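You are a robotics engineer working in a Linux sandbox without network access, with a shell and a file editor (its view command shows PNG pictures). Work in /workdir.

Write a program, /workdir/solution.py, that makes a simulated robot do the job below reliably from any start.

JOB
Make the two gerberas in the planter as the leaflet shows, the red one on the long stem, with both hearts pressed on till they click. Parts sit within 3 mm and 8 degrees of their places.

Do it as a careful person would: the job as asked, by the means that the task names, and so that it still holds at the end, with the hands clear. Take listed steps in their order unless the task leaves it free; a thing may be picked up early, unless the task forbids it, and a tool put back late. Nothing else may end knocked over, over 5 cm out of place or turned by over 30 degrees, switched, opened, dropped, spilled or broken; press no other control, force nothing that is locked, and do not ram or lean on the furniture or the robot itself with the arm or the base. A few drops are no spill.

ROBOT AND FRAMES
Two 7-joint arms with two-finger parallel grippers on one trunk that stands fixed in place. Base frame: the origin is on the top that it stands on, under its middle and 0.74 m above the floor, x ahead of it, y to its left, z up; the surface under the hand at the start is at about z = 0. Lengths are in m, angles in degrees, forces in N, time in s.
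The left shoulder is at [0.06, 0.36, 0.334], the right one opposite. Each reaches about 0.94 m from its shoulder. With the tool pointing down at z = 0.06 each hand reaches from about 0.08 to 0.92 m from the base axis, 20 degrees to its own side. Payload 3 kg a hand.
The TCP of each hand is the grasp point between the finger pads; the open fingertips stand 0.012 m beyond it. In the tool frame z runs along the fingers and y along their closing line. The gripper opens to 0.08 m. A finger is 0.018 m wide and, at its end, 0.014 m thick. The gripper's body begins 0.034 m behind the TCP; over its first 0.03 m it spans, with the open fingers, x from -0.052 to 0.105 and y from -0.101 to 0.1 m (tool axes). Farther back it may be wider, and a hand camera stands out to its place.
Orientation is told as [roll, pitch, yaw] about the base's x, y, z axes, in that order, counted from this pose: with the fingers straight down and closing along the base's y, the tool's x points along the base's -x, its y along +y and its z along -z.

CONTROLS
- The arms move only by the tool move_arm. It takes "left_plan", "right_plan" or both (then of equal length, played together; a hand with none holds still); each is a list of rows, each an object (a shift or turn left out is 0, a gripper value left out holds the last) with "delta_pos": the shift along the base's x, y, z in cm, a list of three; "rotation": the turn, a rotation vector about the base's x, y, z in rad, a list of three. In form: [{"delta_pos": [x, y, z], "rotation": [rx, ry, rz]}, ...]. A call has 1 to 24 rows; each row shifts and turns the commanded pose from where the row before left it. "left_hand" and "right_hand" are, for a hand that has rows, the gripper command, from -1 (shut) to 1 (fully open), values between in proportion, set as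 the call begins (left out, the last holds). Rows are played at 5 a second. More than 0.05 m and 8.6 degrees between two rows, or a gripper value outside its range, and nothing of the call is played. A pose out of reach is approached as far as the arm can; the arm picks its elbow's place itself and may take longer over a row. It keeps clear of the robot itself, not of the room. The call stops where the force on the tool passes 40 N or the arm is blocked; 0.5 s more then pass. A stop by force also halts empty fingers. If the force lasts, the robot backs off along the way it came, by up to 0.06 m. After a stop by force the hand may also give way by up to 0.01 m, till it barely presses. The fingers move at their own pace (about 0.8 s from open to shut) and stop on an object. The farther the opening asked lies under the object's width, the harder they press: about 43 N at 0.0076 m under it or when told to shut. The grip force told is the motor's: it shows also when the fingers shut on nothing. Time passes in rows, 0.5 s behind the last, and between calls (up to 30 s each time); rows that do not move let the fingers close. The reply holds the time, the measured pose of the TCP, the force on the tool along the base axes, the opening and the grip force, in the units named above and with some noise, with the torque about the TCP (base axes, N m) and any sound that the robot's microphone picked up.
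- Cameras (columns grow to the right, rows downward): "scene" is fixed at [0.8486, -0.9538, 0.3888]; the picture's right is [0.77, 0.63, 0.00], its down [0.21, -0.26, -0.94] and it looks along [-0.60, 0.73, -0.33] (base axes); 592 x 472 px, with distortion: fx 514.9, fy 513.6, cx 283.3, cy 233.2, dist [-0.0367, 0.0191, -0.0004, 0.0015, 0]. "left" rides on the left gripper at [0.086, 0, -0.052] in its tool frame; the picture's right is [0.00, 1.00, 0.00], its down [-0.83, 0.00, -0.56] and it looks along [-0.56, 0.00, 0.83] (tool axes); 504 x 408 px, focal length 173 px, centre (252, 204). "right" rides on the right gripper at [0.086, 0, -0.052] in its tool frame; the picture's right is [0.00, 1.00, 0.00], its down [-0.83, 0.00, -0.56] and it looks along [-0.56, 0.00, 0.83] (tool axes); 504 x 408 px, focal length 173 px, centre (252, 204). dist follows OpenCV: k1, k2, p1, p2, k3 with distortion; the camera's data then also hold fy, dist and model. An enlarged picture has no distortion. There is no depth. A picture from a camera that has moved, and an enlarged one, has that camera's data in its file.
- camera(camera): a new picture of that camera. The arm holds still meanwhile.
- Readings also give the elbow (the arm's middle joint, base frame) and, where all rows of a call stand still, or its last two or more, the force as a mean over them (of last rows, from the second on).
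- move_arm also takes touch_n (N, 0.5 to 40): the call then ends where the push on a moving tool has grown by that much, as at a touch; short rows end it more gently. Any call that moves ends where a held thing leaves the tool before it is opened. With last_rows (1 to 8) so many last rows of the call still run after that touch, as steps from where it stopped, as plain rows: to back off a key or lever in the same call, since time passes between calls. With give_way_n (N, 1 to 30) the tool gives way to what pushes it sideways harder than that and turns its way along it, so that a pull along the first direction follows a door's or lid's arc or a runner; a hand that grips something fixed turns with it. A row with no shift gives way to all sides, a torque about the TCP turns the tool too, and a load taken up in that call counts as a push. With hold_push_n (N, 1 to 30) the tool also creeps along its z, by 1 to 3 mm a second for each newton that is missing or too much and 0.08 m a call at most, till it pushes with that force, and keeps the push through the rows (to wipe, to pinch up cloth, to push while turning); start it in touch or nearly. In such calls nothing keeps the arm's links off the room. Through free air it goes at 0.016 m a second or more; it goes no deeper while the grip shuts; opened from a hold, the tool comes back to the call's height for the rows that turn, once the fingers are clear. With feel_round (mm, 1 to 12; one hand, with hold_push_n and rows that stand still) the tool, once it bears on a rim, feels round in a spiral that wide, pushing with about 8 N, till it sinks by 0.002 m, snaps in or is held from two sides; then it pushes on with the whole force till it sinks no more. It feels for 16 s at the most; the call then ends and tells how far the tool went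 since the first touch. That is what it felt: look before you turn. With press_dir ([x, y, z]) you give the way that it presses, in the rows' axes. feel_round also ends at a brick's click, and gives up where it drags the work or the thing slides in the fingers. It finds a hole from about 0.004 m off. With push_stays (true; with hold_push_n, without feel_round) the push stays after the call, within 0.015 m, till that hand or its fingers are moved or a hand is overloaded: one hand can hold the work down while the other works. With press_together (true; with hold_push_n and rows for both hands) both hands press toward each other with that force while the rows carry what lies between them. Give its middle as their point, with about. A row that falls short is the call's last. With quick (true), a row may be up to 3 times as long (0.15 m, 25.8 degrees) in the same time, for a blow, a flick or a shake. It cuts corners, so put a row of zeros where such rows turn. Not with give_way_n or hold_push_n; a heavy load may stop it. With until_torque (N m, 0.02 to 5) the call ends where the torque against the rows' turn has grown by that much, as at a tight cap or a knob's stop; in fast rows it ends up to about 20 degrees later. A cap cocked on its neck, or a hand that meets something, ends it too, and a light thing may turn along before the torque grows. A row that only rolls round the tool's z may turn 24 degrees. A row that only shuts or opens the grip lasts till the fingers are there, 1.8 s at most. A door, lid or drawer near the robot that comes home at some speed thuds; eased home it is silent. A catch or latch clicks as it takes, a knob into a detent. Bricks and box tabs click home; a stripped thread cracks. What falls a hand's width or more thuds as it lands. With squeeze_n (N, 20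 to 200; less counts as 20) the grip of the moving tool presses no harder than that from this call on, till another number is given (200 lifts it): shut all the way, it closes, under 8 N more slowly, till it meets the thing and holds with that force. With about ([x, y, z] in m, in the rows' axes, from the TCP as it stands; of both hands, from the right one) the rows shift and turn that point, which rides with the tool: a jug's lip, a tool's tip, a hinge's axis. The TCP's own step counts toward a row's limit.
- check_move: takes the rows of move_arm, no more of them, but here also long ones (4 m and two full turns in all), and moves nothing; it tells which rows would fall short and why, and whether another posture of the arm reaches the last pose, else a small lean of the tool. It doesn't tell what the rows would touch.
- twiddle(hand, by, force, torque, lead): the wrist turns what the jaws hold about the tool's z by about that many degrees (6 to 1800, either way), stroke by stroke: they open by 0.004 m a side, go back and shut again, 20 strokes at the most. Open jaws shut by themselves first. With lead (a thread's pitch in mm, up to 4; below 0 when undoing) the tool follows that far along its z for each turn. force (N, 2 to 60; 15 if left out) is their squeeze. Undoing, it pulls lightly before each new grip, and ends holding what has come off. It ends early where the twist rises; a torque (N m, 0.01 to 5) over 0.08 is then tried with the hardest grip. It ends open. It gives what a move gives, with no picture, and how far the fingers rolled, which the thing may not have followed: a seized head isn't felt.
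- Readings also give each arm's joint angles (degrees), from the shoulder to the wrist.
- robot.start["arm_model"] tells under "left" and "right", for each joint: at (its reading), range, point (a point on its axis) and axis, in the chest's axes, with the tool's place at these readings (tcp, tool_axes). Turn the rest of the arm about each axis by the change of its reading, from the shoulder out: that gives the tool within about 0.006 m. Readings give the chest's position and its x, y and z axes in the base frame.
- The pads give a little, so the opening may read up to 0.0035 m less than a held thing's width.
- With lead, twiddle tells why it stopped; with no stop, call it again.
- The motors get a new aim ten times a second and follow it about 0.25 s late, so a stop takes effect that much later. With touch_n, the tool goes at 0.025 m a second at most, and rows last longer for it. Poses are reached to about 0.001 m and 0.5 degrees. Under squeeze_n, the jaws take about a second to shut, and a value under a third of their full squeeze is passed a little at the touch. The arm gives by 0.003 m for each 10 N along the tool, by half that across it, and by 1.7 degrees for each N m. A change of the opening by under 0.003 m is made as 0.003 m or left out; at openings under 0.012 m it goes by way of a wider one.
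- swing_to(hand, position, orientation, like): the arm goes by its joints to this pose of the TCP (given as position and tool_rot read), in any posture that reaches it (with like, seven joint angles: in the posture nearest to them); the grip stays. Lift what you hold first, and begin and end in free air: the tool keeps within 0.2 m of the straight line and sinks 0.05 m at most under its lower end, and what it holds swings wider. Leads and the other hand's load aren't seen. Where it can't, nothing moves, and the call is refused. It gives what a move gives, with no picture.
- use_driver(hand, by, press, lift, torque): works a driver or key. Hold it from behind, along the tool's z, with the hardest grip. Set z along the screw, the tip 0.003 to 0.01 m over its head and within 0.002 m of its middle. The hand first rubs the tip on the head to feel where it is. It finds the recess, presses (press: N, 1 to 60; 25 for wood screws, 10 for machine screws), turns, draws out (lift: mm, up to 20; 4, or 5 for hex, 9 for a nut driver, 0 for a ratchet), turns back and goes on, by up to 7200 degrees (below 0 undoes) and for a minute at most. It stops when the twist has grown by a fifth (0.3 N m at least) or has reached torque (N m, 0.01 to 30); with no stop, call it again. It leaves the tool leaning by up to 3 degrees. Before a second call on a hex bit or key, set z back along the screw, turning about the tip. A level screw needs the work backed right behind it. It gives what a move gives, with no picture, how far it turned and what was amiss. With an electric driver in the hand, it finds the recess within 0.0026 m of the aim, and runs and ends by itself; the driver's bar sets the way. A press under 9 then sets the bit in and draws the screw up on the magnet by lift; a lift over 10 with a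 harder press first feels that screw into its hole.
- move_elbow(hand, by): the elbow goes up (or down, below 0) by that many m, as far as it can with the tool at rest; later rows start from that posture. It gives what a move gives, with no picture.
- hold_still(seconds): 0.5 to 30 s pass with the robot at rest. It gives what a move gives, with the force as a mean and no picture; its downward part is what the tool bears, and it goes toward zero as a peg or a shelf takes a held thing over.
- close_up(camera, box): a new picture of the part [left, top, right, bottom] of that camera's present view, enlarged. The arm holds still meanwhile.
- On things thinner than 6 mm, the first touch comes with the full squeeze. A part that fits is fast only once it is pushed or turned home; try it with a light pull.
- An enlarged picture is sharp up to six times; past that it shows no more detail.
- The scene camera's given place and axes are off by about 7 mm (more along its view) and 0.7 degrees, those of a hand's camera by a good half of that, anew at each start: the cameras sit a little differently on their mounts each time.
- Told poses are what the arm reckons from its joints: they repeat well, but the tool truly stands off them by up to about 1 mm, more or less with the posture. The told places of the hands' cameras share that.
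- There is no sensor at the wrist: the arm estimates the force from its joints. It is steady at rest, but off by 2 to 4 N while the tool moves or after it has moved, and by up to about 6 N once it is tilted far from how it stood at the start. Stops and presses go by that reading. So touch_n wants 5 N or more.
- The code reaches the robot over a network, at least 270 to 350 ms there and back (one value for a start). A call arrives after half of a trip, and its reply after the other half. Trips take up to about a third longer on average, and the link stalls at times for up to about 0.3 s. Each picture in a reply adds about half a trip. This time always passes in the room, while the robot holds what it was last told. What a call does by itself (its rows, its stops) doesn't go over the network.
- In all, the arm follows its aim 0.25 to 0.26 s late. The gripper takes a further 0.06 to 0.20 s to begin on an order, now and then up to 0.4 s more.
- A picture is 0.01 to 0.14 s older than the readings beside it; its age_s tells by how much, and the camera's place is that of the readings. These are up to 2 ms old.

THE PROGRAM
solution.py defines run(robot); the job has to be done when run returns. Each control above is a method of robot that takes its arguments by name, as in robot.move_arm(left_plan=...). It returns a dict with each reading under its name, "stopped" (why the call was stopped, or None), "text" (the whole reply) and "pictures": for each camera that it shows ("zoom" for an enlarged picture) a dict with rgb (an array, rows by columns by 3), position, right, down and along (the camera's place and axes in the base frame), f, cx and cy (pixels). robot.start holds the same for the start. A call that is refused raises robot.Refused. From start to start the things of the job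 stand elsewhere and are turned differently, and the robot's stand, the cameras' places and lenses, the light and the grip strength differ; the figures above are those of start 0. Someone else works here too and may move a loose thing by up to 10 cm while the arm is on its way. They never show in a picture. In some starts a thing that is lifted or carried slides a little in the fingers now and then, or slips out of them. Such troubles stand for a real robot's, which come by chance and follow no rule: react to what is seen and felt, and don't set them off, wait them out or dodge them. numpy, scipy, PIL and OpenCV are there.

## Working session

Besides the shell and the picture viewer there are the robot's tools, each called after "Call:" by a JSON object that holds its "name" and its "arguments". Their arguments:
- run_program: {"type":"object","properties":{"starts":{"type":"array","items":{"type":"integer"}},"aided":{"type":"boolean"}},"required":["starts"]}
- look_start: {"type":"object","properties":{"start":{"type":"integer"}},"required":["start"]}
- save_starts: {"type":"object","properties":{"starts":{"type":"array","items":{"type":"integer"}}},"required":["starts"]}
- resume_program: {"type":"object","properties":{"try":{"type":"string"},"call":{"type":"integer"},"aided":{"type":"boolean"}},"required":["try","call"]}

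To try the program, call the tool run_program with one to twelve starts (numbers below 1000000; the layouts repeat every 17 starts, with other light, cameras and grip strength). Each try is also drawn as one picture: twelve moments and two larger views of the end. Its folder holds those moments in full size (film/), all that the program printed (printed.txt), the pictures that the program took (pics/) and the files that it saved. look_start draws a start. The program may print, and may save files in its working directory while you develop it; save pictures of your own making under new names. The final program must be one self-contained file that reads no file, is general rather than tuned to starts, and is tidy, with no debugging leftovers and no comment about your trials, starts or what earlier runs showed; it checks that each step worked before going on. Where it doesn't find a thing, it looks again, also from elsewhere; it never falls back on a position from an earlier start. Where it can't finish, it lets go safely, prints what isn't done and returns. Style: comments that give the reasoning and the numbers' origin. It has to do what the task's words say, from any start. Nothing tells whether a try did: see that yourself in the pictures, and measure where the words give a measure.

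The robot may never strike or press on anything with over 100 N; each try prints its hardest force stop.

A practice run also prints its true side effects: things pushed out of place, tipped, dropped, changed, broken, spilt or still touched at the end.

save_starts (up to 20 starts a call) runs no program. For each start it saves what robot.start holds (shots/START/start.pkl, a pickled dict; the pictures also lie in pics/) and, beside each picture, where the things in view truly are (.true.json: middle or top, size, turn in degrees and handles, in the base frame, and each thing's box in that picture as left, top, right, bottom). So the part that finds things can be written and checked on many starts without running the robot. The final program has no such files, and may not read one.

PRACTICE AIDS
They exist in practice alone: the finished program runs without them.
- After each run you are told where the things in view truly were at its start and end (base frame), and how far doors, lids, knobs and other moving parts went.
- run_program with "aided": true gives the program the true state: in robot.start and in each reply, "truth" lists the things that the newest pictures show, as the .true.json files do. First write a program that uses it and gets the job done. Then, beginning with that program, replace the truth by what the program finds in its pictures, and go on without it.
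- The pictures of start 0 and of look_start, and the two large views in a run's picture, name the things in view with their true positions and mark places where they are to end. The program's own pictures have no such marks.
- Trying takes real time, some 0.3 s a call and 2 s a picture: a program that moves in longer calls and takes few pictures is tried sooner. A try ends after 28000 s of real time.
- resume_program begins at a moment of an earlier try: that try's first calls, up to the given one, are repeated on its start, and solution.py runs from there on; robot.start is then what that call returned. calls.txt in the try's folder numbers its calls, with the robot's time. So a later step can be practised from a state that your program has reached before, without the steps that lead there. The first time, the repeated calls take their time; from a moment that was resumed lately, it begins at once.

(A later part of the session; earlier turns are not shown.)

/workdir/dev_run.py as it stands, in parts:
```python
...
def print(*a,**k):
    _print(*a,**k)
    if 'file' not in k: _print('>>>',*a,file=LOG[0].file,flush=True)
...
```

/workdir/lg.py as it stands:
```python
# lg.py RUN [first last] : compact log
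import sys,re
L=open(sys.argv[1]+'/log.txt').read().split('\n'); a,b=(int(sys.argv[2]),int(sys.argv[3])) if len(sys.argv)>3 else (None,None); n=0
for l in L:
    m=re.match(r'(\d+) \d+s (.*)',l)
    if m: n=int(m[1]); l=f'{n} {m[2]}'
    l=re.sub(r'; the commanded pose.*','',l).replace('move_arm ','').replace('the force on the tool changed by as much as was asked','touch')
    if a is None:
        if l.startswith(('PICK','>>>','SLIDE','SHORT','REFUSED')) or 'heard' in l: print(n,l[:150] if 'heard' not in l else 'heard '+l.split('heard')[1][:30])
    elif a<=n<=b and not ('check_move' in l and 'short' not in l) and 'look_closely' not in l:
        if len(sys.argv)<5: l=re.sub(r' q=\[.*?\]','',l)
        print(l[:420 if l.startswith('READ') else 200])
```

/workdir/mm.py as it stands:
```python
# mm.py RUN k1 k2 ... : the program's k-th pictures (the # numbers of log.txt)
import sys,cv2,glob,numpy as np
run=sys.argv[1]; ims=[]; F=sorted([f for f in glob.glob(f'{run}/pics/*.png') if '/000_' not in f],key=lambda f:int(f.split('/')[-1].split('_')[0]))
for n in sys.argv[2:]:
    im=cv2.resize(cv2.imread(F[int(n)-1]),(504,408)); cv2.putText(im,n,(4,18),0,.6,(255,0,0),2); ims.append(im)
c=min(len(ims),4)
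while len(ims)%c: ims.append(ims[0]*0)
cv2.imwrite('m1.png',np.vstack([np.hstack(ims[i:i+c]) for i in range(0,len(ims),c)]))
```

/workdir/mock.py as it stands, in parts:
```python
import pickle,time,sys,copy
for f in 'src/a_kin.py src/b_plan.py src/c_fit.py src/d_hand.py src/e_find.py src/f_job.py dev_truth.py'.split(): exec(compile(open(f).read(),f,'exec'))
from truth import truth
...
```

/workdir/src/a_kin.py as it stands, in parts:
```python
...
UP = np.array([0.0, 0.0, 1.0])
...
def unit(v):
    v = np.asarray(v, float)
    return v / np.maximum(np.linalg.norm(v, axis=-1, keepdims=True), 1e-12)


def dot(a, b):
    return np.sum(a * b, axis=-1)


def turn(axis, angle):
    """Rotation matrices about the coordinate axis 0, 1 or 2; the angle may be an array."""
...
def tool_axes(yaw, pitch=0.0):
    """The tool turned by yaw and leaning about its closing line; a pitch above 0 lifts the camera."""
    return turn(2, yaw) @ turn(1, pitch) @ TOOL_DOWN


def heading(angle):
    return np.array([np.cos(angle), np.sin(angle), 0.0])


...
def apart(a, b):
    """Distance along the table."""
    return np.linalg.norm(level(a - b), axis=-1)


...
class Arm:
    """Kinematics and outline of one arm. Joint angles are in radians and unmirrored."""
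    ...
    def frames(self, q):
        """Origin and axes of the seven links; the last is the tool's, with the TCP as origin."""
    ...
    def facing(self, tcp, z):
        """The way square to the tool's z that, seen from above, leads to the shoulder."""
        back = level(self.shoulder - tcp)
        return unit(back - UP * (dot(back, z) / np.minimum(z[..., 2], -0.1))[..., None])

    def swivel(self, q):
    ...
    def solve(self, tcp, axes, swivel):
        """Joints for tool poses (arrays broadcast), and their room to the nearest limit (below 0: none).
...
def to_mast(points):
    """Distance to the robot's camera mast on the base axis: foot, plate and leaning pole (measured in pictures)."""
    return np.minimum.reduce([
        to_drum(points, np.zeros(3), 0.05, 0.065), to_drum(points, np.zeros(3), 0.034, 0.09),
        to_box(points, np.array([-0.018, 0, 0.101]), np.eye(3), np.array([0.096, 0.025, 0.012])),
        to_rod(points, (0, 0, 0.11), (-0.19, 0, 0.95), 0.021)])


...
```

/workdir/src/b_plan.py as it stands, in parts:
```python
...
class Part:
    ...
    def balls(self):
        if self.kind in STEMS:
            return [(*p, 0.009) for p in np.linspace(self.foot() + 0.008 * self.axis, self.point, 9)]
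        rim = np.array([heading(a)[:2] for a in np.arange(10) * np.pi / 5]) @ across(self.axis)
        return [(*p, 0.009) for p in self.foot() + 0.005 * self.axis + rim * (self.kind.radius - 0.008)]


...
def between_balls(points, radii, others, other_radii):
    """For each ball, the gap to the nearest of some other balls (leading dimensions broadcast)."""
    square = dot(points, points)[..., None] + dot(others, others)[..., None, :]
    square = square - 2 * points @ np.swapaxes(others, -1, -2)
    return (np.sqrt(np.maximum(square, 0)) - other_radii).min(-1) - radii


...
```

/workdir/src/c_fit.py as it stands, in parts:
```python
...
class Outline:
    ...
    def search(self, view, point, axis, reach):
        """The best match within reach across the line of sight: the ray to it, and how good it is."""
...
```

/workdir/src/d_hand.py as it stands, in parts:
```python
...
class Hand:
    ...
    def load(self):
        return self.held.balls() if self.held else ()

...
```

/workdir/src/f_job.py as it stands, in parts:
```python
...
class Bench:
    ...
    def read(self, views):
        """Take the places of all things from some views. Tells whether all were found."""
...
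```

```bash
cd /workdir && cat > lib.py <<'E'
import glob,pickle
exec(''.join(open(f).read() for f in sorted(glob.glob('/workdir/src/*.py'))))
E
cat > g1.py <<'E'
from lib import *
import re,collections
D=pickle.load(open('runs/021_start51/guard.pkl','rb')); start=pickle.load(open('shots/0/start.pkl','rb')); arm=Arm('left',start); oth=Arm('right',start)
C=collections.Counter(); S=[]
for d in D:
    m=re.search(r'\(row (\d+): ([^;]*); short by ([\d.]+) m and ([\d.]+) deg',d['text'])
    key=(d['which'],m[2] if m else d['text'][:40], (int(m[1])>3) if m else None); C[key]+=1
    if m and int(m[1])>3:
        k=int(m[1])-1; p,a=d['poses'][k]; p=p+min(float(m[3]),.009)*heading(d['phi'])
        q,f=arm.solve(p,a,0)
        S.append(dict(d,p=p,axes=a,q=q,why=m[2],short=float(m[3]),free=f))
for k in sorted(C,key=str): print(k,C[k])
pickle.dump(S,open('guardS.pkl','wb'))
for s in S:
    b,r,l=arm.balls(s['q'],s['opening']); k=l>=5
    c=[oth.shoulder,arm.shoulder,np.zeros(3)][s['which']]
    g=(apart(b,c)-r)[k]; i=g.argmin(); s['g']=g[i]; s['bz']=b[k][i][2]; s['l']=l[k][i]
for w in(0,1,2):
  for why in set(s['why'] for s in S):
    for z in(.015,.05,.1,.15,.22):
        T=[s for s in S if s['which']==w and s['why']==why and s['z']==z]
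        if T: print(w,why[-14:],z,len(T),np.percentile([s['g'] for s in T],[0,10,50,90,100]).round(3),np.percentile([s['short'] for s in T],[0,50,100]))
E
python3 g1.py
```

```text
(0, "the arm would meet the robot's body", False) 32
(0, "the arm would meet the robot's body", True) 278
(0, 'joint 1, 7 at its end (1 is at the shoulder)', False) 3
(0, 'the arm is stretched', False) 24
(0, 'the arm would meet the other arm', False) 53
(0, 'the arm would meet the other arm', True) 256
(1, "the arm would meet the robot's body", False) 6
(1, "the arm would meet the robot's body", True) 59
(1, '', None) 21
(1, 'joint 2, 4 at its end (1 is at the shoulder)', True) 19
(1, 'joint 2, 7 at its end (1 is at the shoulder)', False) 1
(1, 'joint 4 at its end (1 is at the shoulder)', True) 10
(1, 'joint 4, 7 at its end (1 is at the shoulder)', True) 9
(2, "the arm would meet the robot's body", False) 4
(2, "the arm would meet the robot's body", True) 87
(2, '', None) 1
(2, 'the arm would meet the other arm', False) 37
0 e robot's body 0.015 171 [0.062 0.096 0.103 0.107 0.148] [0.003 0.007 0.011]
0 e robot's body 0.05 59 [0.09  0.1   0.103 0.108 0.109] [0.003 0.008 0.011]
0 e robot's body 0.1 44 [0.069 0.092 0.104 0.104 0.105] [0.003 0.008 0.011]
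0 e robot's body 0.15 4 [0.087 0.088 0.092 0.111 0.119] [0.003  0.0065 0.009 ]
0  the other arm 0.015 11 [0.078 0.079 0.104 0.111 0.126] [0.006 0.007 0.01 ]
0  the other arm 0.05 34 [0.044 0.099 0.118 0.131 0.142] [0.003 0.008 0.011]
0  the other arm 0.1 42 [0.086 0.103 0.123 0.146 0.168] [0.003 0.009 0.011]
0  the other arm 0.15 88 [0.063 0.068 0.101 0.14  0.18 ] [0.003 0.008 0.011]
0  the other arm 0.22 81 [0.071 0.084 0.131 0.148 0.158] [0.003 0.009 0.011]
1  the shoulder) 0.015 4 [0.085 0.088 0.095 0.098 0.098] [0.005 0.008 0.011]
1  the shoulder) 0.05 4 [0.102 0.103 0.107 0.123 0.129] [0.007  0.0075 0.011 ]
1  the shoulder) 0.1 2 [0.116 0.116 0.118 0.119 0.119] [0.005  0.0055 0.006 ]
1  the shoulder) 0.1 1 [0.101 0.101 0.101 0.101 0.101] [0.01 0.01 0.01]
1  the shoulder) 0.15 2 [0.094 0.097 0.108 0.119 0.121] [0.004 0.005 0.006]
1  the shoulder) 0.22 16 [0.084 0.085 0.087 0.093 0.093] [0.004 0.007 0.011]
1  the shoulder) 0.015 9 [0.087 0.09  0.092 0.117 0.126] [0.003 0.006 0.008]
1 e robot's body 0.015 32 [0.088 0.094 0.1   0.141 0.26 ] [0.003 0.007 0.011]
1 e robot's body 0.05 9 [0.085 0.086 0.088 0.097 0.097] [0.003 0.007 0.011]
1 e robot's body 0.1 2 [0.102 0.104 0.113 0.122 0.124] [0.006  0.0065 0.007 ]
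1 e robot's body 0.15 5 [0.092 0.095 0.106 0.126 0.128] [0.003 0.007 0.011]
1 e robot's body 0.22 11 [0.083 0.099 0.108 0.113 0.116] [0.003 0.007 0.011]
2 e robot's body 0.015 35 [-0.016  0.015  0.038  0.049  0.053] [0.003 0.009 0.011]
2 e robot's body 0.05 17 [-0.013  0.012  0.032  0.037  0.039] [0.003 0.008 0.011]
2 e robot's body 0.1 10 [-0.     0.007  0.01   0.022  0.023] [0.005 0.009 0.01 ]
2 e robot's body 0.15 10 [-0.02  -0.015  0.     0.014  0.041] [0.003  0.0065 0.011 ]
2 e robot's body 0.22 15 [-0.032 -0.03  -0.018 -0.004  0.004] [0.003 0.008 0.011]
```

```bash
cd /workdir && cat > g2.py <<'E'
from lib import *
import matplotlib; matplotlib.use('Agg'); import matplotlib.pyplot as plt
S=pickle.load(open('guardS.pkl','rb')); start=pickle.load(open('shots/0/start.pkl','rb')); arm=Arm('left',start); oth=Arm('right',start)
fig,ax=plt.subplots(2,4,figsize=(20,10)); ax=ax.ravel()
for s in S:
    b,r,l=arm.balls(s['q'],s['opening']); k=l>=5
    c=[oth.shoulder,arm.shoulder,np.zeros(3)][s['which']]
    g=(apart(b,c)-r)[k]; i=g.argmin(); s['g']=g[i]; s['b']=b[k][i]; s['l']=l[k][i]
    d=-heading(s['phi'])@s['axes']; s['side']=np.degrees(np.arctan2(d[1],d[0]))
    s['G']=(gaps0:=between_balls(b[k],r[k],*oth.balls(s['rq'],.08)[:2]).min())
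    s['M']=(to_mast(b[k])-r[k]).min()
def sc(a,T,x,y,c,t): p=a.scatter([x(s) for s in T],[y(s) for s in T],c=[c(s) for s in T],cmap='jet',s=14); plt.colorbar(p,ax=a); a.set_title(t); a.grid()
B=[s for s in S if s['which']==0 and 'body' in s['why']]
sc(ax[0],B,lambda s:np.degrees(s['phi']),lambda s:s['g'],lambda s:s['z'],'other base: g vs phi; z')
sc(ax[1],B,lambda s:s['side'],lambda s:s['g'],lambda s:s['pitch'],'g vs side; pitch')
sc(ax[2],B,lambda s:s['b'][2],lambda s:s['g'],lambda s:s['l'],'g vs ball z; link')
O=[s for s in S if s['which']==0 and 'other' in s['why']]
sc(ax[3],O,lambda s:np.degrees(s['phi']),lambda s:s['G'],lambda s:s['z'],'other arm: model gap vs phi; z')
W=[s for s in S if s['which']==1 and 'body' in s['why']]
sc(ax[4],W,lambda s:np.degrees(s['phi']),lambda s:min(s['g'],.16),lambda s:s['z'],'own base')
M=[s for s in S if s['which']==2 and 'body' in s['why']]
sc(ax[5],M,lambda s:np.degrees(s['phi']),lambda s:s['M'],lambda s:s['z'],'mast gap vs phi; z')
sc(ax[6],M,lambda s:s['side'],lambda s:s['M'],lambda s:s['z'],'mast gap vs side')
sc(ax[7],O,lambda s:s['side'],lambda s:s['G'],lambda s:s['l'],'other arm gap vs side; link')
plt.tight_layout(); plt.savefig('g0.png',dpi=80)
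E
python3 g2.py
```

```text
Traceback (most recent call last):
  File "/workdir/g2.py", line 2, in <module>
    import matplotlib; matplotlib.use('Agg'); import matplotlib.pyplot as plt
    ^^^^^^^^^^^^^^^^^
ModuleNotFoundError: No module named 'matplotlib'
```

View /workdir/g0.png

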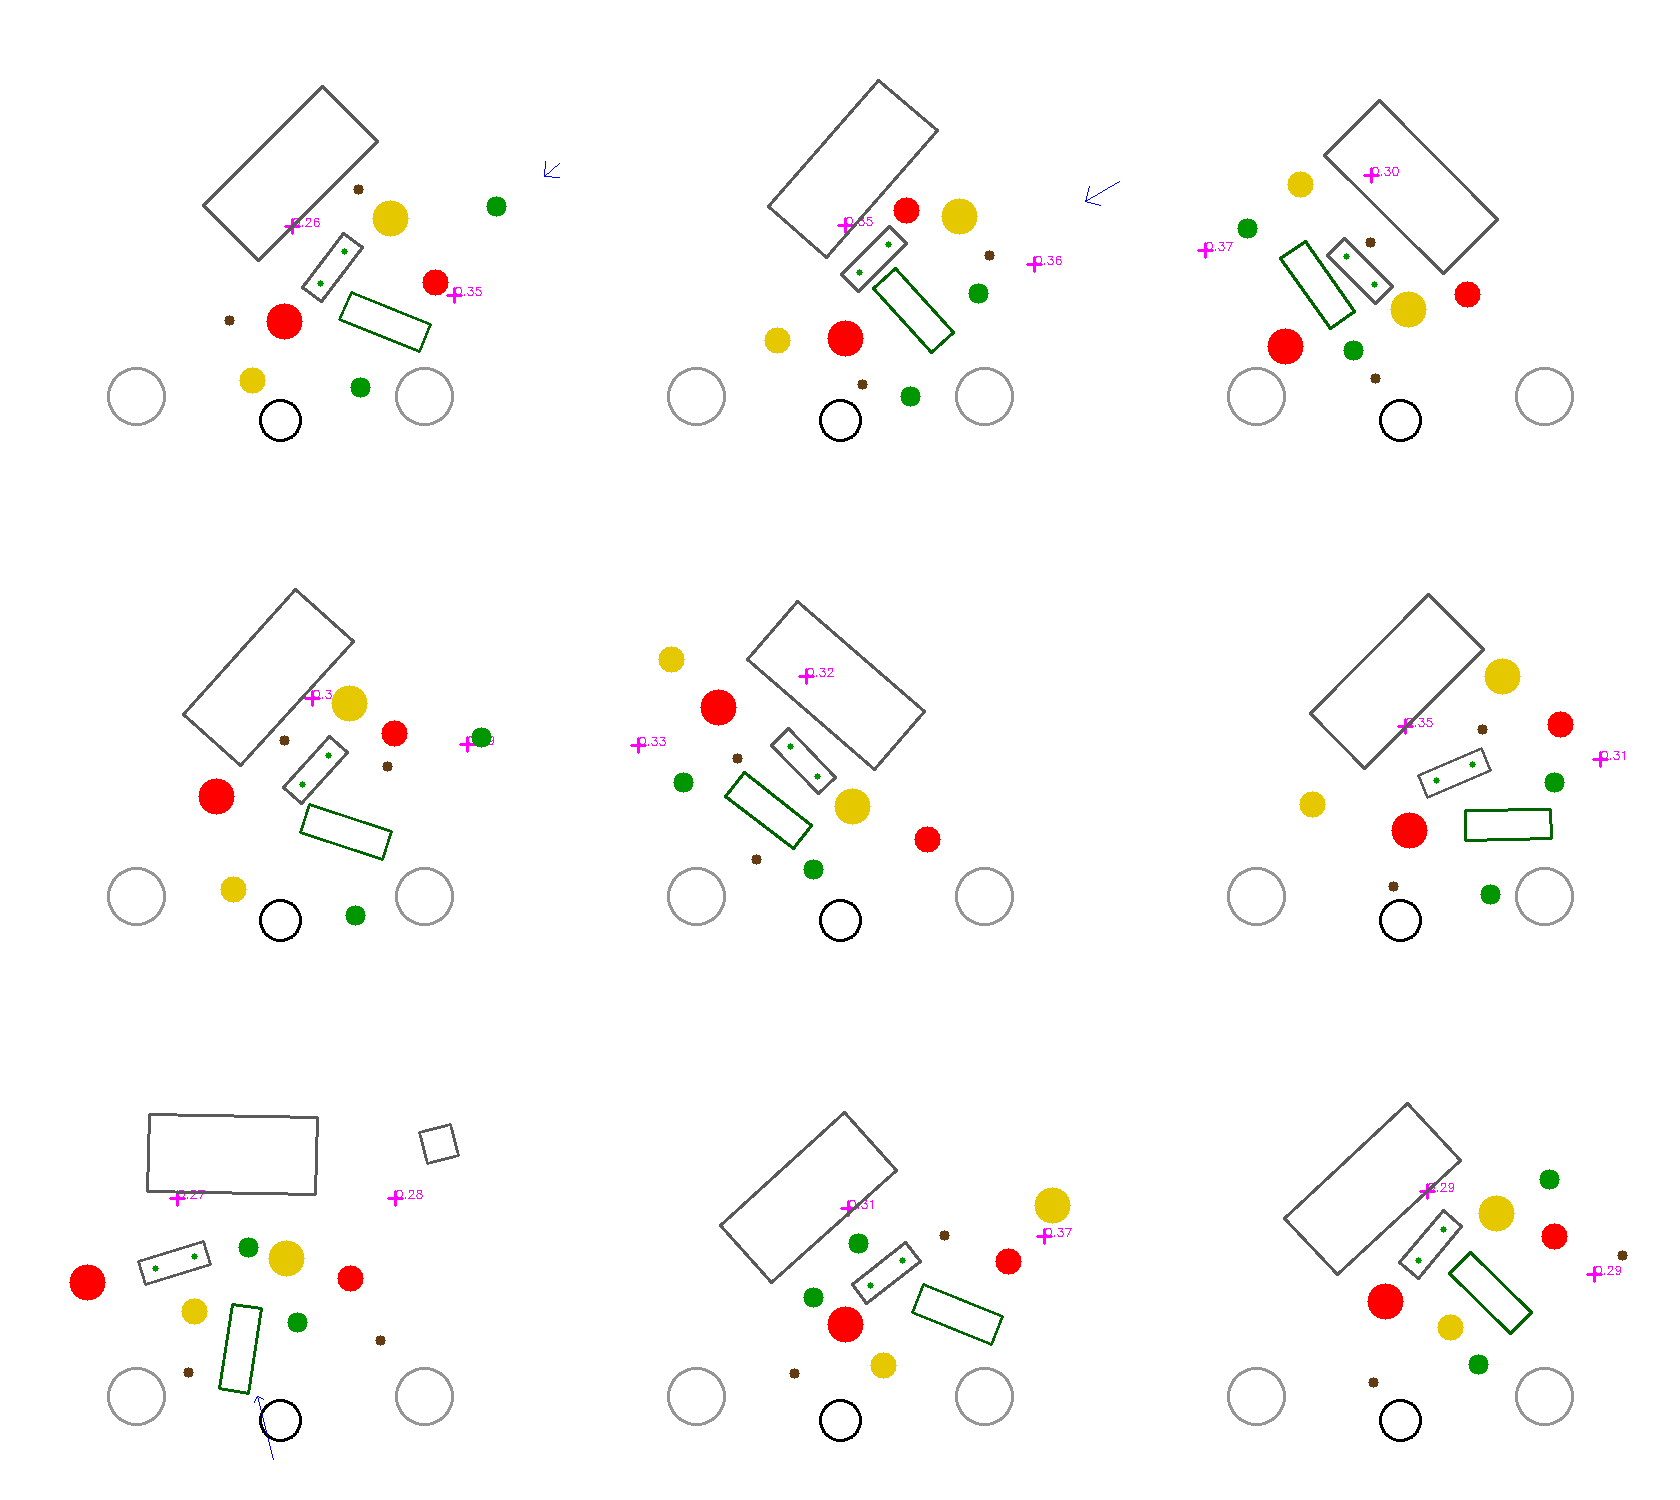

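```bash
cd /workdir && cat > plot.py <<'E'
import cv2,numpy as np
def scatter(x,y,c,title,W=420,H=330):
    im=np.full((H,W,3),255,np.uint8); x,y,c=map(lambda v:np.asarray(v,float),(x,y,c))
    n=lambda v,u:(u-v.min())/max(np.ptp(v),1e-9)
    X=lambda u:int(45+n(x,u)*(W-55)); Y=lambda u:int(H-22-n(y,u)*(H-45))
    for u in np.linspace(x.min(),x.max(),6): cv2.line(im,(X(u),20),(X(u),H-20),(225,)*3); cv2.putText(im,'%.3g'%u,(X(u)-22,H-5),0,.38,(0,0,0))
    for u in np.linspace(y.min(),y.max(),7): cv2.line(im,(45,Y(u)),(W,Y(u)),(225,)*3); cv2.putText(im,'%.3f'%u,(0,Y(u)+4),0,.38,(0,0,0))
    col=cv2.applyColorMap((n(c,c)*255).astype(np.uint8)[:,None],cv2.COLORMAP_JET)[:,0]
    for a,b,k in zip(x,y,col): cv2.circle(im,(X(a),Y(b)),3,k.tolist(),-1)
    cv2.putText(im,title+' [%.3g..%.3g]'%(c.min(),c.max()),(30,13),0,.45,(0,0,0)); return im
def sheet(ims,name='g0.png',c=4):
    while len(ims)%c: ims.append(ims[0]*0)
    cv2.imwrite(name,np.vstack([np.hstack(ims[i:i+c]) for i in range(0,len(ims),c)]))
E
sed -i 's/^import matplotlib.*/from plot import */; s/^fig,ax=.*/ax=[0]*8; I=[]/; s/^def sc(.*/def sc(a,T,x,y,c,t): I.append(scatter([x(s) for s in T],[y(s) for s in T],[c(s) for s in T],t))/; s/^plt.tight.*/sheet(I)/' g2.py && python3 g2.py
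```

```text
(no output)
```

View /workdir/g0.png

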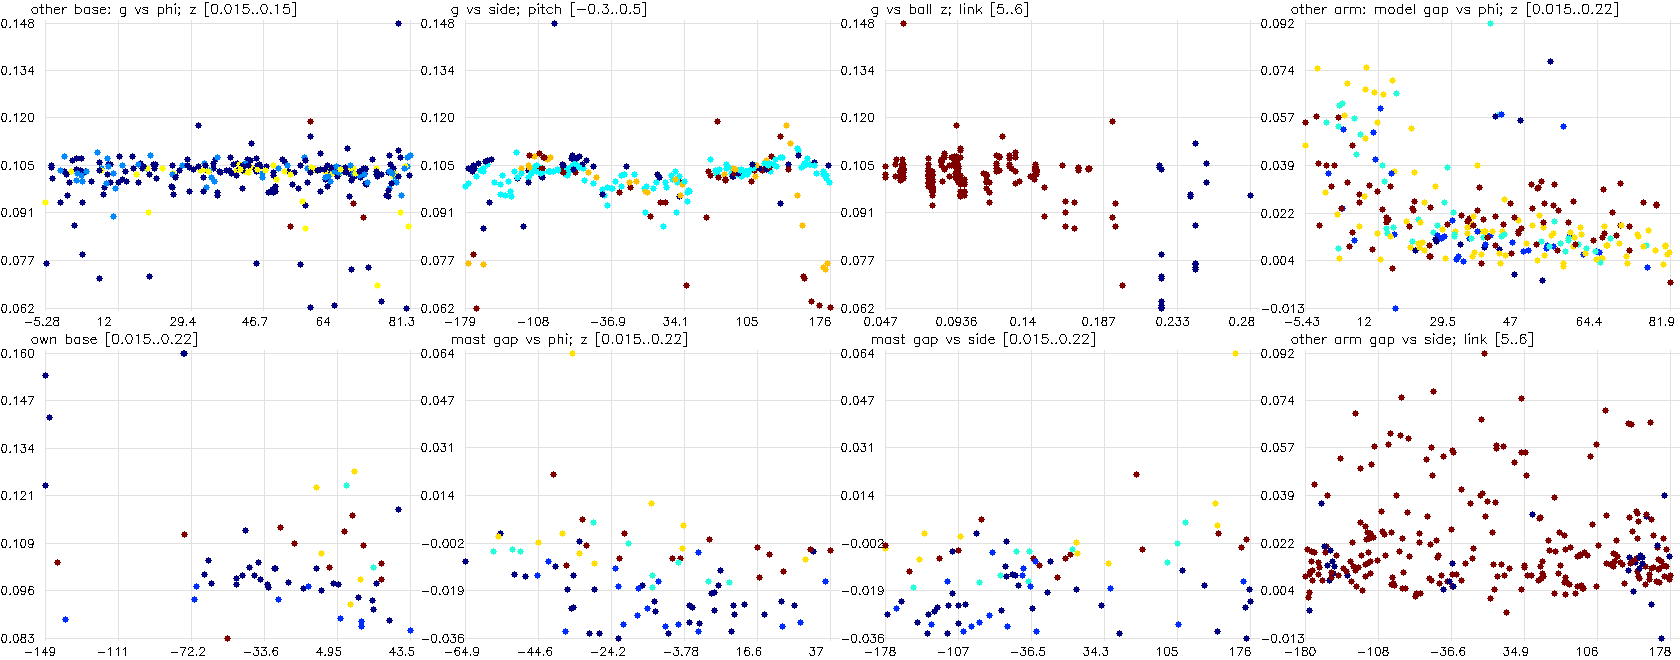

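```bash
cd /workdir && grep -n "PICK\|seen\|true middle\|>>>\|SLIDE\|SHORT" runs/020_start67/log.txt | grep -v "PICK short" | cut -c1-130 | sed -n '19,75p'
```

```text
138:   seen [ -1.4  -0.4 -17.7] [0. 0.]
139:   true middle in tool [ 0.9 -0.1 65.5] tilt 0
141:100 165s close_up right look_at<seen<seen #44  
143:   seen [ -1.3  -0.  -17.7] [0. 0.]
144:   true middle in tool [ 1.2  0.9 65.3] tilt 0
146:102 169s close_up right look_at<seen<seen #45  
148:   true middle in tool [ 1.4  0.6 82.5] tilt 0
149:>>> the long stem is not between the fingers as it should be
189:137 239s close_up right look_at<seen<seen #67  
191:   true middle in tool [-5.   1.9 82.1] tilt 4
192:>>> the long stem is not between the fingers as it should be
204:>>> odd long green stem [0.4, 0.038, 0.366] yaw -44.0 tilt 5 [0.283, 0.45]
216:157 277s close_up right look_at<seen<seen #76  
218:158 279s close_up right look_at<seen<seen #77  
219:   seen [ 11.9  -0.2 -17.5] [ 0.2 -0.1]
220:   true middle in tool [-13.9   1.   82.2] tilt 11
221:SLIDE [13.26 -0.2   0.14] [ 0.2 -0.1  0. ]
224:>>> the right hand did not get there: out of reach
234:168 293s close_up right look_at<seen<seen #80  
236:   true middle in tool [-7.6  1.  73.4] tilt 7
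237:>>> the long stem is not between the fingers as it should be
249:>>> odd long green stem [0.402, 0.038, 0.376] yaw -39.0 tilt 7 [0.293, 0.46]
262:189 327s close_up right look_at<seen<seen #89  
264:190 328s close_up right look_at<seen<seen #90  
265:   seen [  6.7  -0.2 -17.5] [-0.1 -0. ]
266:   true middle in tool [-7.4  0.6 73.3] tilt 7
267:SLIDE [-5.18  0.01  0.06] [-0.2  0.1 -0. ]
298:SHORT long stem 36.4
300:>>> the long stem stopped 36 mm short of its seat
310:229 388s close_up right look_at<seen<seen #93  
312:230 389s close_up right look_at<seen<seen #94  
313:   seen [  5.8  -0.1 -17. ] [-0.2  0.1]
314:   true middle in tool [-7.6  0.6 73. ] tilt 7
315:SLIDE [-0.92  0.09  0.49] [-0.2  0.1  0. ]
333:SHORT long stem 35.4
335:>>> the long stem stopped 35 mm short of its seat
336:>>> GAVE UP the long stem could not be fitted
```

```bash
cd /workdir && for s in 53 54 56 64; do echo $s; grep -h "SLIDE" runs/020_start$s/log.txt | cut -c7-45 | tr '\n' ';' | tr -s ' '; echo; grep -h "SHORT" runs/020_start$s/log.txt | awk '{printf "%s ",$NF}'; echo; done; python3 lg.py runs/020_start64 | grep -B1 -A3 "left the tool"; grep -B3 "left the tool" runs/020_start64/log.txt | cut -c1-150 | head -5
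```

```text
53
[-0.1 0.02 0.01] [ 0. -0. -0.];[ 0.17 -0.03 -0.11] [ 0.1 -0. 0. ];[ 0.03 -0.05 0. ] [ 0. 0. -0.];[ 0.03 -0. 0.01] [0. 0. 0.];[-0. 0.06 0. ] [ 0. 0. -0.];
0.2 1.2 0.1 -0.1 0.3 
54
[-0.03 0.03 -0.03] [ 0. 0.1 -0. ];[-0.04 0.03 0.02] [ 0.1 0.1 -0. ];[ 0.09 -0.02 -0. ] [-0. 0. 0.];[ 0.1 0. -0. ] [ 0. -0. 0.];[ 0.05 0.04 -0. ] [0. 0. 0.];[ 0.5 -0.03 -0. ] [0. 0. 0.];[0.06 0.05 0. ] [-0. 0. 0.];[ 0.03 -0.03 -0. ] [ 0. -0. 0.];[-0.45 0.45 0. ] [ 0. 0. -0.];[-0.23 -1.62 0.01] [-0. -0. -0.];
0.2 -1.3 0.2 1.4 -0.0 2.1 -0.0 0.5 1.7 3.1 
56
[0.03 0.1 0.05] [0.1 0.2 0. ];[ 0.3 0.05 -0.16] [0.2 0. 0. ];[0.03 0. 0. ] [-0. -0. 0.];
-0.3 -0.2 0.3 
64
[-0.1 -0.03 -0.04] [-0. -0.1 0. ];[ 0.28 -0. -0.13] [0.1 0.1 0. ];[-0.07 -0.05 -0.02] [-0. 0. 0.];[ 0.01 -0.01 -0. ] [0. 0. 0.];[-0.02 -0.04 -0. ] [ 0. 0. -0.];[ 0.1 -0.02 -0. ] [-0. -0. 0.];[ 0.09 0. -0. ] [-0. 0. 0.];[-0.01 -0.05 0. ] [-0. 0. 0.];[-0.06 -0.24 -0.01] [-0. -0. 0.];[-0.15 0.22 0. ] [-0. -0. -0.];
-0.2 -0.1 0.0 0.8 -0.1 -0.2 -0.4 0.6 1.1 1.7 
348 PICK heart [ 0.074 -0.072  0.014] left worth 0.017 (-0.35, 0, False)
367 >>> the left arm's swing was stopped: stopped (left hand): the held thing left the tool
367 >>> the heart has slipped out of the fingers
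386 PICK heart [ 0.149 -0.101  0.014] left worth 0.019 (0, 0, True)
411 SLIDE [-0.15  0.22  0.  ] [-0. -0. -0.]
   true middle in tool [2.7 0.3 9.8] tilt 0
365 642s move_arm left go<pick<pick t=557.0 [0.103,-0.0896,0.11] [-0.2,-20.2,150.2] F[-1.8,-0.3,1.1] w=0.0269 q=[22,24,56,138,-8,43,-126]  
366 646s swing_to left swing<follow<travel t=560.3 [0.1427,-0.1023,0.1494] [-1.5,-4.1,-137.1] F[-1.8,-1.4,0.5] w=0.0269 q=[33,7,46,144,-2,30,-58] dq=1
367 648s swing_to left swing<follow<travel t=561.8 [0.1502,-0.1058,0.1651] [-1.4,-7.3,-121.2] F[-1.5,0.3,0.5] w=0.0 q=[32,4,46,145,7,28,-50] dq=60.6 s
>>> the left arm's swing was stopped: stopped (left hand): the held thing left the tool; the commanded pose is now the measured one
```

```bash
cd /workdir && python3 - <<'E'
s=open('src/a_kin.py').read()
s=s.replace('''        return unit(back - UP * (dot(back, z) / np.minimum(z[..., 2], -0.1))[..., None])
''','''        back = back - UP * (dot(back, z) / np.minimum(z[..., 2], -0.1))[..., None]
        return unit(back - z * dot(back, z)[..., None])
''')
open('src/a_kin.py','w').write(s)
E
cat > h1.py <<'E'
from lib import *
start=pickle.load(open('shots/0/start.pkl','rb')); A=[Arm(n,start) for n in('left','right')]
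sw=np.radians(np.arange(-90,91,15))[:,None]; yaw=np.radians(np.arange(0,360,45))
for p in ([.28,0,.3],[.28,0,.38],[.36,0,.33],[.44,0,.33]):
  for arm,s in zip(A[:1],(1,)):
    F=turn(2,s*np.pi/2)@turn(1,np.pi/2)
    axes=F@tool_axes(yaw)
    q,free=arm.solve(np.array(p),axes,sw)
    t,a=arm.frames(q)[6]; print(p,'err',abs(t-p)[free>0].max().round(5),abs(a-axes)[free>0].max().round(5)); 
    for i in range(len(sw)):
        if free[i].max()>0: j=free[i].argmax(); print('  ',np.degrees(sw[i]),(free[i]>.1).astype(int),np.degrees(q[i,j]).round(),arm.frames(q[i,j])[3][0].round(2))
E
python3 h1.py
```

```text
[0.28, 0, 0.3] err 0.0 0.0
   [-60.] [0 0 0 0 0 0 0 0] [-126.  -79.  107.  173.   39.  -32. -117.] [0.31 0.57 0.37]
[0.28, 0, 0.38] err 0.0 0.0
   [-45.] [0 0 0 0 0 0 0 0] [-120.  -71.   88.  173.   33.  -30.  183.] [0.28 0.57 0.44]
[0.36, 0, 0.33] err 0.0 0.0
   [-90.] [1 0 1 1 1 1 1 1] [-118.  -91.   89.  165.   -5.  -14.  -85.] [0.28 0.6  0.33]
   [-75.] [1 0 1 1 1 1 1 1] [-118.  -89.   94.  165.   14.  -14. -100.] [0.28 0.6  0.34]
   [-60.] [0 1 1 1 1 1 1 1] [-119.  -86.   98.  164.   32.  -14.  155.] [0.29 0.6  0.34]
   [-45.] [0 1 1 1 1 1 1 1] [-120.  -84.  102.  161.   49.  -15.  185.] [0.29 0.59 0.35]
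   [-30.] [0 1 1 1 1 1 1 1] [ 58.  80. -75. 158.  64. -18. 170.] [0.3  0.58 0.37]
   [-15.] [1 1 1 1 1 1 1 0] [ 54.  72. -73. 154.  75. -25. 200.] [0.3  0.56 0.41]
[0.44, 0, 0.33] err 0.0 0.0
   [-90.] [1 0 1 1 1 1 1 1] [ 60.  90. -91. 153.  -7.  -3. -84.] [0.29 0.59 0.34]
   [-75.] [1 0 1 1 1 1 1 1] [ 60.  91. -87. 153.  12.  -3. -99.] [0.29 0.59 0.32]
   [-60.] [0 1 1 1 1 1 1 1] [ 60.  93. -83. 151.  31.  -2. 201.] [0.29 0.59 0.31]
   [-45.] [0 0 0 0 0 0 0 0] [ 60.  96. -81. 149.  50.   1. 186.] [0.29 0.59 0.29]
```

```bash
cd /workdir && cat > h1.py <<'E'
from lib import *
start=pickle.load(open('shots/0/start.pkl','rb')); A=[Arm(n,start) for n in('left','right')]
print(np.degrees(A[0].low).round(),np.degrees(A[0].high).round())
sw=np.radians(np.arange(-180,180,15))[:,None]; yaw=np.radians(np.arange(0,360,90))
res=[]
for x in(.25,.33,.41):
 for y in(0,.1,-.1,.2,-.2):
  for z in(.3,.4,.5):
   p=np.array([x,y,z])
   for az in range(-90,271,30):
    for el in(0,30,60,90,120,150,180):
     F=turn(2,np.radians(az))@turn(1,np.radians(el)); out=[]
     for arm,G in zip(A,(F,F@turn(1,np.pi))):
        axes=G@tool_axes(yaw)
        q,free=arm.solve(p-0.0*axes[...,2],axes,sw); q2,f2=arm.solve(p-.08*axes[...,2],axes,sw); free=np.minimum(free,f2)
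        ok=free>.1
        if not ok.any(): break
        q=q[ok]; b,r,l=arm.balls(q); k=l>=2
        # worst-case room: wall 0.52 away at +-45 degrees, things 0.2 high
        g=np.minimum.reduce([b[...,2]-.2,.54-b@heading(.78),.54-b@heading(-.78),.75-b[...,0],to_mast(b)])[:,k]-r[k]
        g=g.min(1); sc=np.minimum(g,.03)+.1*np.minimum(free[ok],.3); i=sc.argmax(); out.append((sc[i],g[i],q[i],np.degrees(np.broadcast_to(sw,ok.shape)[ok][i])))
     else:
        res.append((min(o[0] for o in out),p,az,el,out))
res.sort(key=lambda r:-r[0])
for r in res[:22]: print(round(r[0],3),r[1],r[2],r[3],*[(round(o[1],3),np.degrees(o[2][:6]).round().astype(int).tolist(),int(o[3])) for o in r[4]])
E
python3 h1.py | sed 's/np.float64//g'
```

```text
[-164.  -99. -164.    6. -164.  -33. -119.] [164.  99. 164. 174. 164. 179. 209.]
0.06 [0.25 0.   0.3 ] -90 90 ((0.043), [-101, 36, 32, 98, 20, 133], -29) ((0.043), [72, 32, 2, 96, -25, 139], 14)
0.06 [0.25 0.   0.3 ] 270 90 ((0.043), [-101, 36, 32, 98, 20, 133], -29) ((0.043), [72, 32, 2, 96, -25, 139], 14)
0.06 [0.25 0.   0.4 ] -90 90 ((0.043), [-117, 35, 52, 96, 26, 139], -45) ((0.053), [117, 35, -52, 96, -26, 139], 45)
0.06 [0.25 0.   0.4 ] 270 90 ((0.043), [-117, 35, 52, 96, 26, 139], -45) ((0.053), [117, 35, -52, 96, -26, 139], 45)
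0.06 [0.25 0.   0.5 ] -90 90 ((0.043), [-125, 35, 63, 90, 36, 145], -59) ((0.057), [125, 35, -63, 90, -36, 145], 59)
0.06 [0.25 0.   0.5 ] 0 120 ((0.076), [-4, 13, -34, 121, -77, 143], 45) ((0.078), [46, -43, 29, 144, -43, 60], -45)
0.06 [0.25 0.   0.5 ] 180 60 ((0.083), [-13, -66, -50, 146, 3, 47], 14) ((0.076), [4, 13, 34, 121, 77, 143], -45)
0.06 [0.25 0.   0.5 ] 270 90 ((0.043), [-125, 35, 63, 90, 36, 145], -59) ((0.057), [125, 35, -63, 90, -36, 145], 59)
0.06 [0.33 0.   0.3 ] -90 90 ((0.043), [-83, 38, 18, 91, 31, 134], -29) ((0.043), [53, 38, 19, 89, -38, 143], 14)
0.06 [0.33 0.   0.3 ] 0 90 ((0.033), [-61, 35, 32, 100, -52, 139], 14) ((0.04), [-8, -63, 83, 156, -67, 28], -135)
0.06 [0.33 0.   0.3 ] 270 90 ((0.043), [-83, 38, 18, 91, 31, 134], -29) ((0.043), [53, 38, 19, 89, -38, 143], 14)
0.06 [0.33 0.   0.4 ] -90 90 ((0.079), [-99, 35, 38, 90, 35, 138], -45) ((0.079), [99, 34, -38, 90, -35, 138], 45)
0.06 [0.33 0.   0.4 ] 180 90 ((0.063), [-1, -59, -65, 155, 69, 30], 119) ((0.066), [47, 23, -18, 99, 53, 140], -29)
0.06 [0.33 0.   0.4 ] 270 90 ((0.079), [-99, 35, 38, 90, 35, 138], -45) ((0.079), [99, 34, -38, 90, -35, 138], 45)
0.06 [0.41 0.   0.3 ] -90 90 ((0.03), [-90, 49, 39, 83, 30, 127], -45) ((0.03), [90, 49, -39, 84, -30, 127], 45)
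0.06 [0.41 0.   0.3 ] 270 90 ((0.03), [-90, 49, 39, 83, 30, 127], -45) ((0.03), [90, 49, -39, 84, -30, 127], 45)
0.06 [0.41 0.   0.4 ] -90 90 ((0.03), [-102, 50, 57, 83, 32, 127], -59) ((0.03), [102, 50, -57, 83, -32, 127], 59)
0.06 [0.41 0.   0.4 ] 270 90 ((0.03), [-102, 50, 57, 83, 32, 127], -59) ((0.03), [102, 50, -57, 83, -32, 127], 59)
0.06 [0.25 0.1  0.4 ] 210 60 ((0.073), [-11, -75, -60, 155, 1, 66], 0) ((0.03), [10, 64, 60, 88, 49, 133], -75)
0.06 [0.33 0.   0.4 ] -60 60 ((0.044), [-110, 54, 84, 83, -13, 138], -45) ((0.03), [93, 26, -17, 115, -71, 137], 29)
0.06 [0.25 0.   0.4 ] 180 60 ((0.061), [-11, -73, -64, 156, -12, 39], 14) ((0.03), [21, 23, 17, 119, 65, 141], -29)
0.06 [0.25 0.   0.4 ] -60 60 ((0.06), [-123, 37, 78, 94, -12, 135], -29) ((0.03), [86, 24, 0, 116, -65, 148], 29)
```

```bash
cd /workdir && cat > h1.py <<'E'
from lib import *
start=pickle.load(open('shots/0/start.pkl','rb')); A=[Arm(n,start) for n in('left','right')]
sw=np.radians(np.arange(-180,180,15))[:,None]; yaw=np.radians(np.arange(0,360,90))
res=[]
for x in(.27,.35,.43):
 for y in(0,.1,-.1):
  for z in(.3,.38,.46):
   p=np.array([x,y,z])
   for az in range(0,360,30):
    for el in(0,30,60,90,120,150,180):
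     if el in(0,180) and az>60: continue
     F=turn(2,np.radians(az))@turn(1,np.radians(el)); out=[]
     for arm,G in zip(A,(F,F@turn(1,np.pi)@turn(2,np.pi/2))):
        axes=G@tool_axes(yaw[:,None].T[0,::2])
        q,free=arm.solve(p-0.01*axes[...,2],axes,sw); q2,f2=arm.solve(p-.07*axes[...,2],axes,sw); free=np.minimum(free,f2)
        ok=(free>.1)&(abs(q-q2).max(-1)<.8)
        if not ok.any(): break
        q=q[ok]; b,r,l=arm.balls(q); k=l>=2
        g=np.minimum.reduce([b[...,2]-.2,.54-b@heading(.78),.54-b@heading(-.78),.75-b[...,0],to_mast(b)])[:,k]-r[k]
        g=g.min(1); sc=np.minimum(g,.03)+.1*np.minimum(free[ok],.3); out.append((sc,g,q,np.degrees(np.broadcast_to(sw,ok.shape)[ok]),b[:,l<7],r[l<7]))
     else:
        a,b=out; m=between_balls(a[4][:,None],a[5],b[4][None],b[5]).min(-1)
        sc=np.minimum(a[0][:,None],b[0])+np.minimum(m,.06); i,j=np.unravel_index(sc.argmax(),sc.shape)
        res.append((sc.max(),p,az,el,round(m[i,j],3),[(round(o[1][n],3),np.degrees(o[2][n][:6]).round().astype(int).tolist(),round(o[3][n])) for o,n in((a,i),(b,j))],(F@[0,0,-1]).round(1)))
res.sort(key=lambda r:-r[0])
for r in res[:26]: print(round(r[0],3),r[1],r[6],r[4],*r[5])
E
python3 h1.py | sed 's/np.float64//g'
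```

```text
0.12 [0.27 0.   0.46] [-0.4  0.7 -0.5] 0.081 ((0.09), [-59, 17, 0, 81, 0, 142], 0) ((0.047), [127, 26, -47, 117, -67, 135], 45)
0.12 [0.35 0.   0.46] [ 1. -0. -0.] 0.084 ((0.072), [3, -67, -59, 153, 58, 21], 105) ((0.033), [20, 23, 13, 91, 54, 140], -45)
0.12 [0.35 0.   0.38] [ 1. -0. -0.] 0.084 ((0.042), [6, -68, -70, 156, 62, 21], 120) ((0.045), [42, 28, -14, 93, 52, 141], -30)
0.117 [0.27 0.   0.46] [-0.9  0.   0.5] 0.084 ((0.027), [5, 25, -44, 116, -68, 137], 45) ((0.078), [35, -47, 37, 148, -37, 51], -45)
0.117 [0.27 0.   0.46] [ 0.9 -0.  -0.5] 0.084 ((0.073), [-2, -81, -60, 149, -24, 46], 0) ((0.027), [-5, 25, 44, 117, 67, 137], -45)
0.117 [0.27 0.   0.46] [-1.  0. -0.] 0.084 ((0.061), [-84, 19, 55, 105, -61, 147], 30) ((0.027), [25, -53, 52, 154, -65, 50], -105)
0.117 [0.27 0.   0.46] [ 1. -0. -0.] 0.084 ((0.027), [-25, -53, -52, 154, 65, 50], 105) ((0.044), [-16, 18, 56, 109, 50, 127], -45)
0.112 [0.27 0.   0.46] [-0.9  0.  -0.5] 0.084 ((0.104), [-119, 33, 99, 102, -54, 142], -15) ((0.032), [4, -86, 77, 158, -66, 37], -120)
0.109 [0.27 0.1  0.46] [ 0.7  0.4 -0.5] 0.084 ((0.092), [-9, -70, -53, 148, 8, 68], 0) ((0.019), [5, 73, 74, 85, 47, 127], -90)
0.109 [ 0.27 -0.1   0.46] [-0.7  0.4  0.5] 0.084 ((0.019), [-5, 73, -74, 85, -47, 127], 90) ((0.059), [23, -56, 45, 147, -25, 73], -15)
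0.102 [0.35 0.   0.46] [ 0.4  0.7 -0.5] 0.075 ((0.109), [-151, 25, 91, 106, 29, 102], -15) ((0.014), [104, 71, -70, 84, -52, 146], 105)
0.102 [ 0.27 -0.1   0.46] [ 1. -0. -0.] 0.084 ((0.04), [-9, -41, -69, 137, 65, 56], 105) ((0.012), [-54, 20, 86, 119, 41, 130], -45)
0.099 [0.27 0.   0.38] [-1.  0. -0.] 0.082 ((0.067), [-87, 30, 60, 107, -58, 147], 15) ((0.009), [24, -43, 60, 157, -71, 56], -120)
0.099 [0.27 0.   0.38] [ 1. -0. -0.] 0.084 ((0.009), [-24, -43, -60, 157, 71, 56], 120) ((0.078), [27, 17, 10, 111, 49, 129], -30)
0.097 [0.27 0.   0.46] [0.4 0.7 0.5] 0.037 ((0.047), [-127, 26, 46, 117, 67, 135], -45) ((0.09), [21, 23, 49, 81, -4, 143], -15)
0.096 [0.27 0.   0.46] [ 0.   0.9 -0.5] 0.072 ((0.146), [-28, 17, -51, 88, 28, 140], 0) ((0.006), [125, 51, -63, 102, -52, 139], 75)
0.095 [0.35 0.   0.38] [-1.  0. -0.] 0.084 ((0.005), [-42, 28, 14, 93, -52, 141], 30) ((0.057), [-6, -68, 70, 156, -62, 21], -120)
0.095 [0.27 0.1  0.38] [ 0.7  0.4 -0.5] 0.084 ((0.076), [-7, -77, -64, 156, -4, 63], 0) ((0.005), [15, 65, 53, 80, 50, 138], -75)
0.095 [0.27 0.   0.38] [ 0.7  0.4 -0.5] 0.084 ((0.042), [0, -57, -71, 138, 9, 66], 0) ((0.005), [7, 49, 46, 99, 45, 145], -60)
0.095 [0.35 0.   0.38] [ 0.9 -0.  -0.5] 0.084 ((0.032), [11, -78, -74, 153, -43, 30], 0) ((0.005), [10, 40, 24, 100, 62, 142], -45)
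0.095 [0.35 0.   0.38] [-0.4  0.7 -0.5] 0.084 ((0.033), [-19, 34, -49, 78, 16, 138], 15) ((0.005), [103, 33, -31, 113, -67, 130], 30)
0.095 [0.27 0.   0.38] [-0.4  0.7 -0.5] 0.08 ((0.09), [-60, 17, 0, 92, 0, 131], 0) ((0.005), [96, 28, -12, 114, -63, 142], 30)
0.095 [0.27 0.   0.38] [ 0.9 -0.  -0.5] 0.084 ((0.057), [-3, -86, -72, 155, -37, 42], 0) ((0.005), [26, 28, 10, 114, 63, 143], -30)
0.094 [0.35 0.   0.38] [-0.9  0.   0.5] 0.084 ((0.004), [-10, 40, -24, 100, -62, 142], 45) ((0.117), [11, -42, 48, 153, -42, 30], -60)
0.094 [0.27 0.   0.38] [-0.9  0.   0.5] 0.084 ((0.004), [-26, 28, -10, 114, -63, 143], 30) ((0.069), [38, -40, 38, 154, -47, 48], -60)
0.094 [0.35 0.   0.46] [-1.  0. -0.] 0.084 ((0.004), [-20, 23, -12, 91, -54, 140], 45) ((0.079), [-3, -67, 59, 153, -58, 21], -105)
```

```bash
cd /workdir && python3 mm.py runs/020_start67 44 45 76 77 80 89 90 94 && cat runs/020_start67/pics/*.json | head -c 600; ls runs/020_start67/pics | head -5; tail -2 runs/020_start67/log.txt
```

```text
{"position": [0.3588, 0.5016, 0.3929], "right": [-0.0007, 1.0, 0.0012], "down": [0.8268, -0.0002, 0.5626], "along": [0.5626, 0.0014, -0.8268], "f": 172.9, "cx": 252.0, "cy": 204.0, "age_s": 0.025}{"position": [0.566, 0.0182, 0.3656], "right": [0.0006, 1.0, 0.0009], "down": [0.8269, -0.0011, 0.5623], "along": [0.5623, 0.0004, -0.8269], "f": 172.9, "cx": 252.0, "cy": 204.0, "age_s": 0.046}{"position": [0.8391, 0.7964, 0.4276], "right": [-0.7696, 0.6385, 0.0], "down": [0.2463, 0.2969, -0.9226], "along": [-0.5891, -0.71, -0.3857], "f": 459.7, "cx": 283.3, "cy": 233.2, "fy": 458.6, "dist": [-0.0367000_left.json
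000_left.png
000_right.json
000_right.png
000_scene.json
left mount [ 0.9 -4.2 -0. ] [0.03 0.1  0.05]
right mount [ 3.  -6.2  8.3] [-0.19  0.38 -0.01]
```

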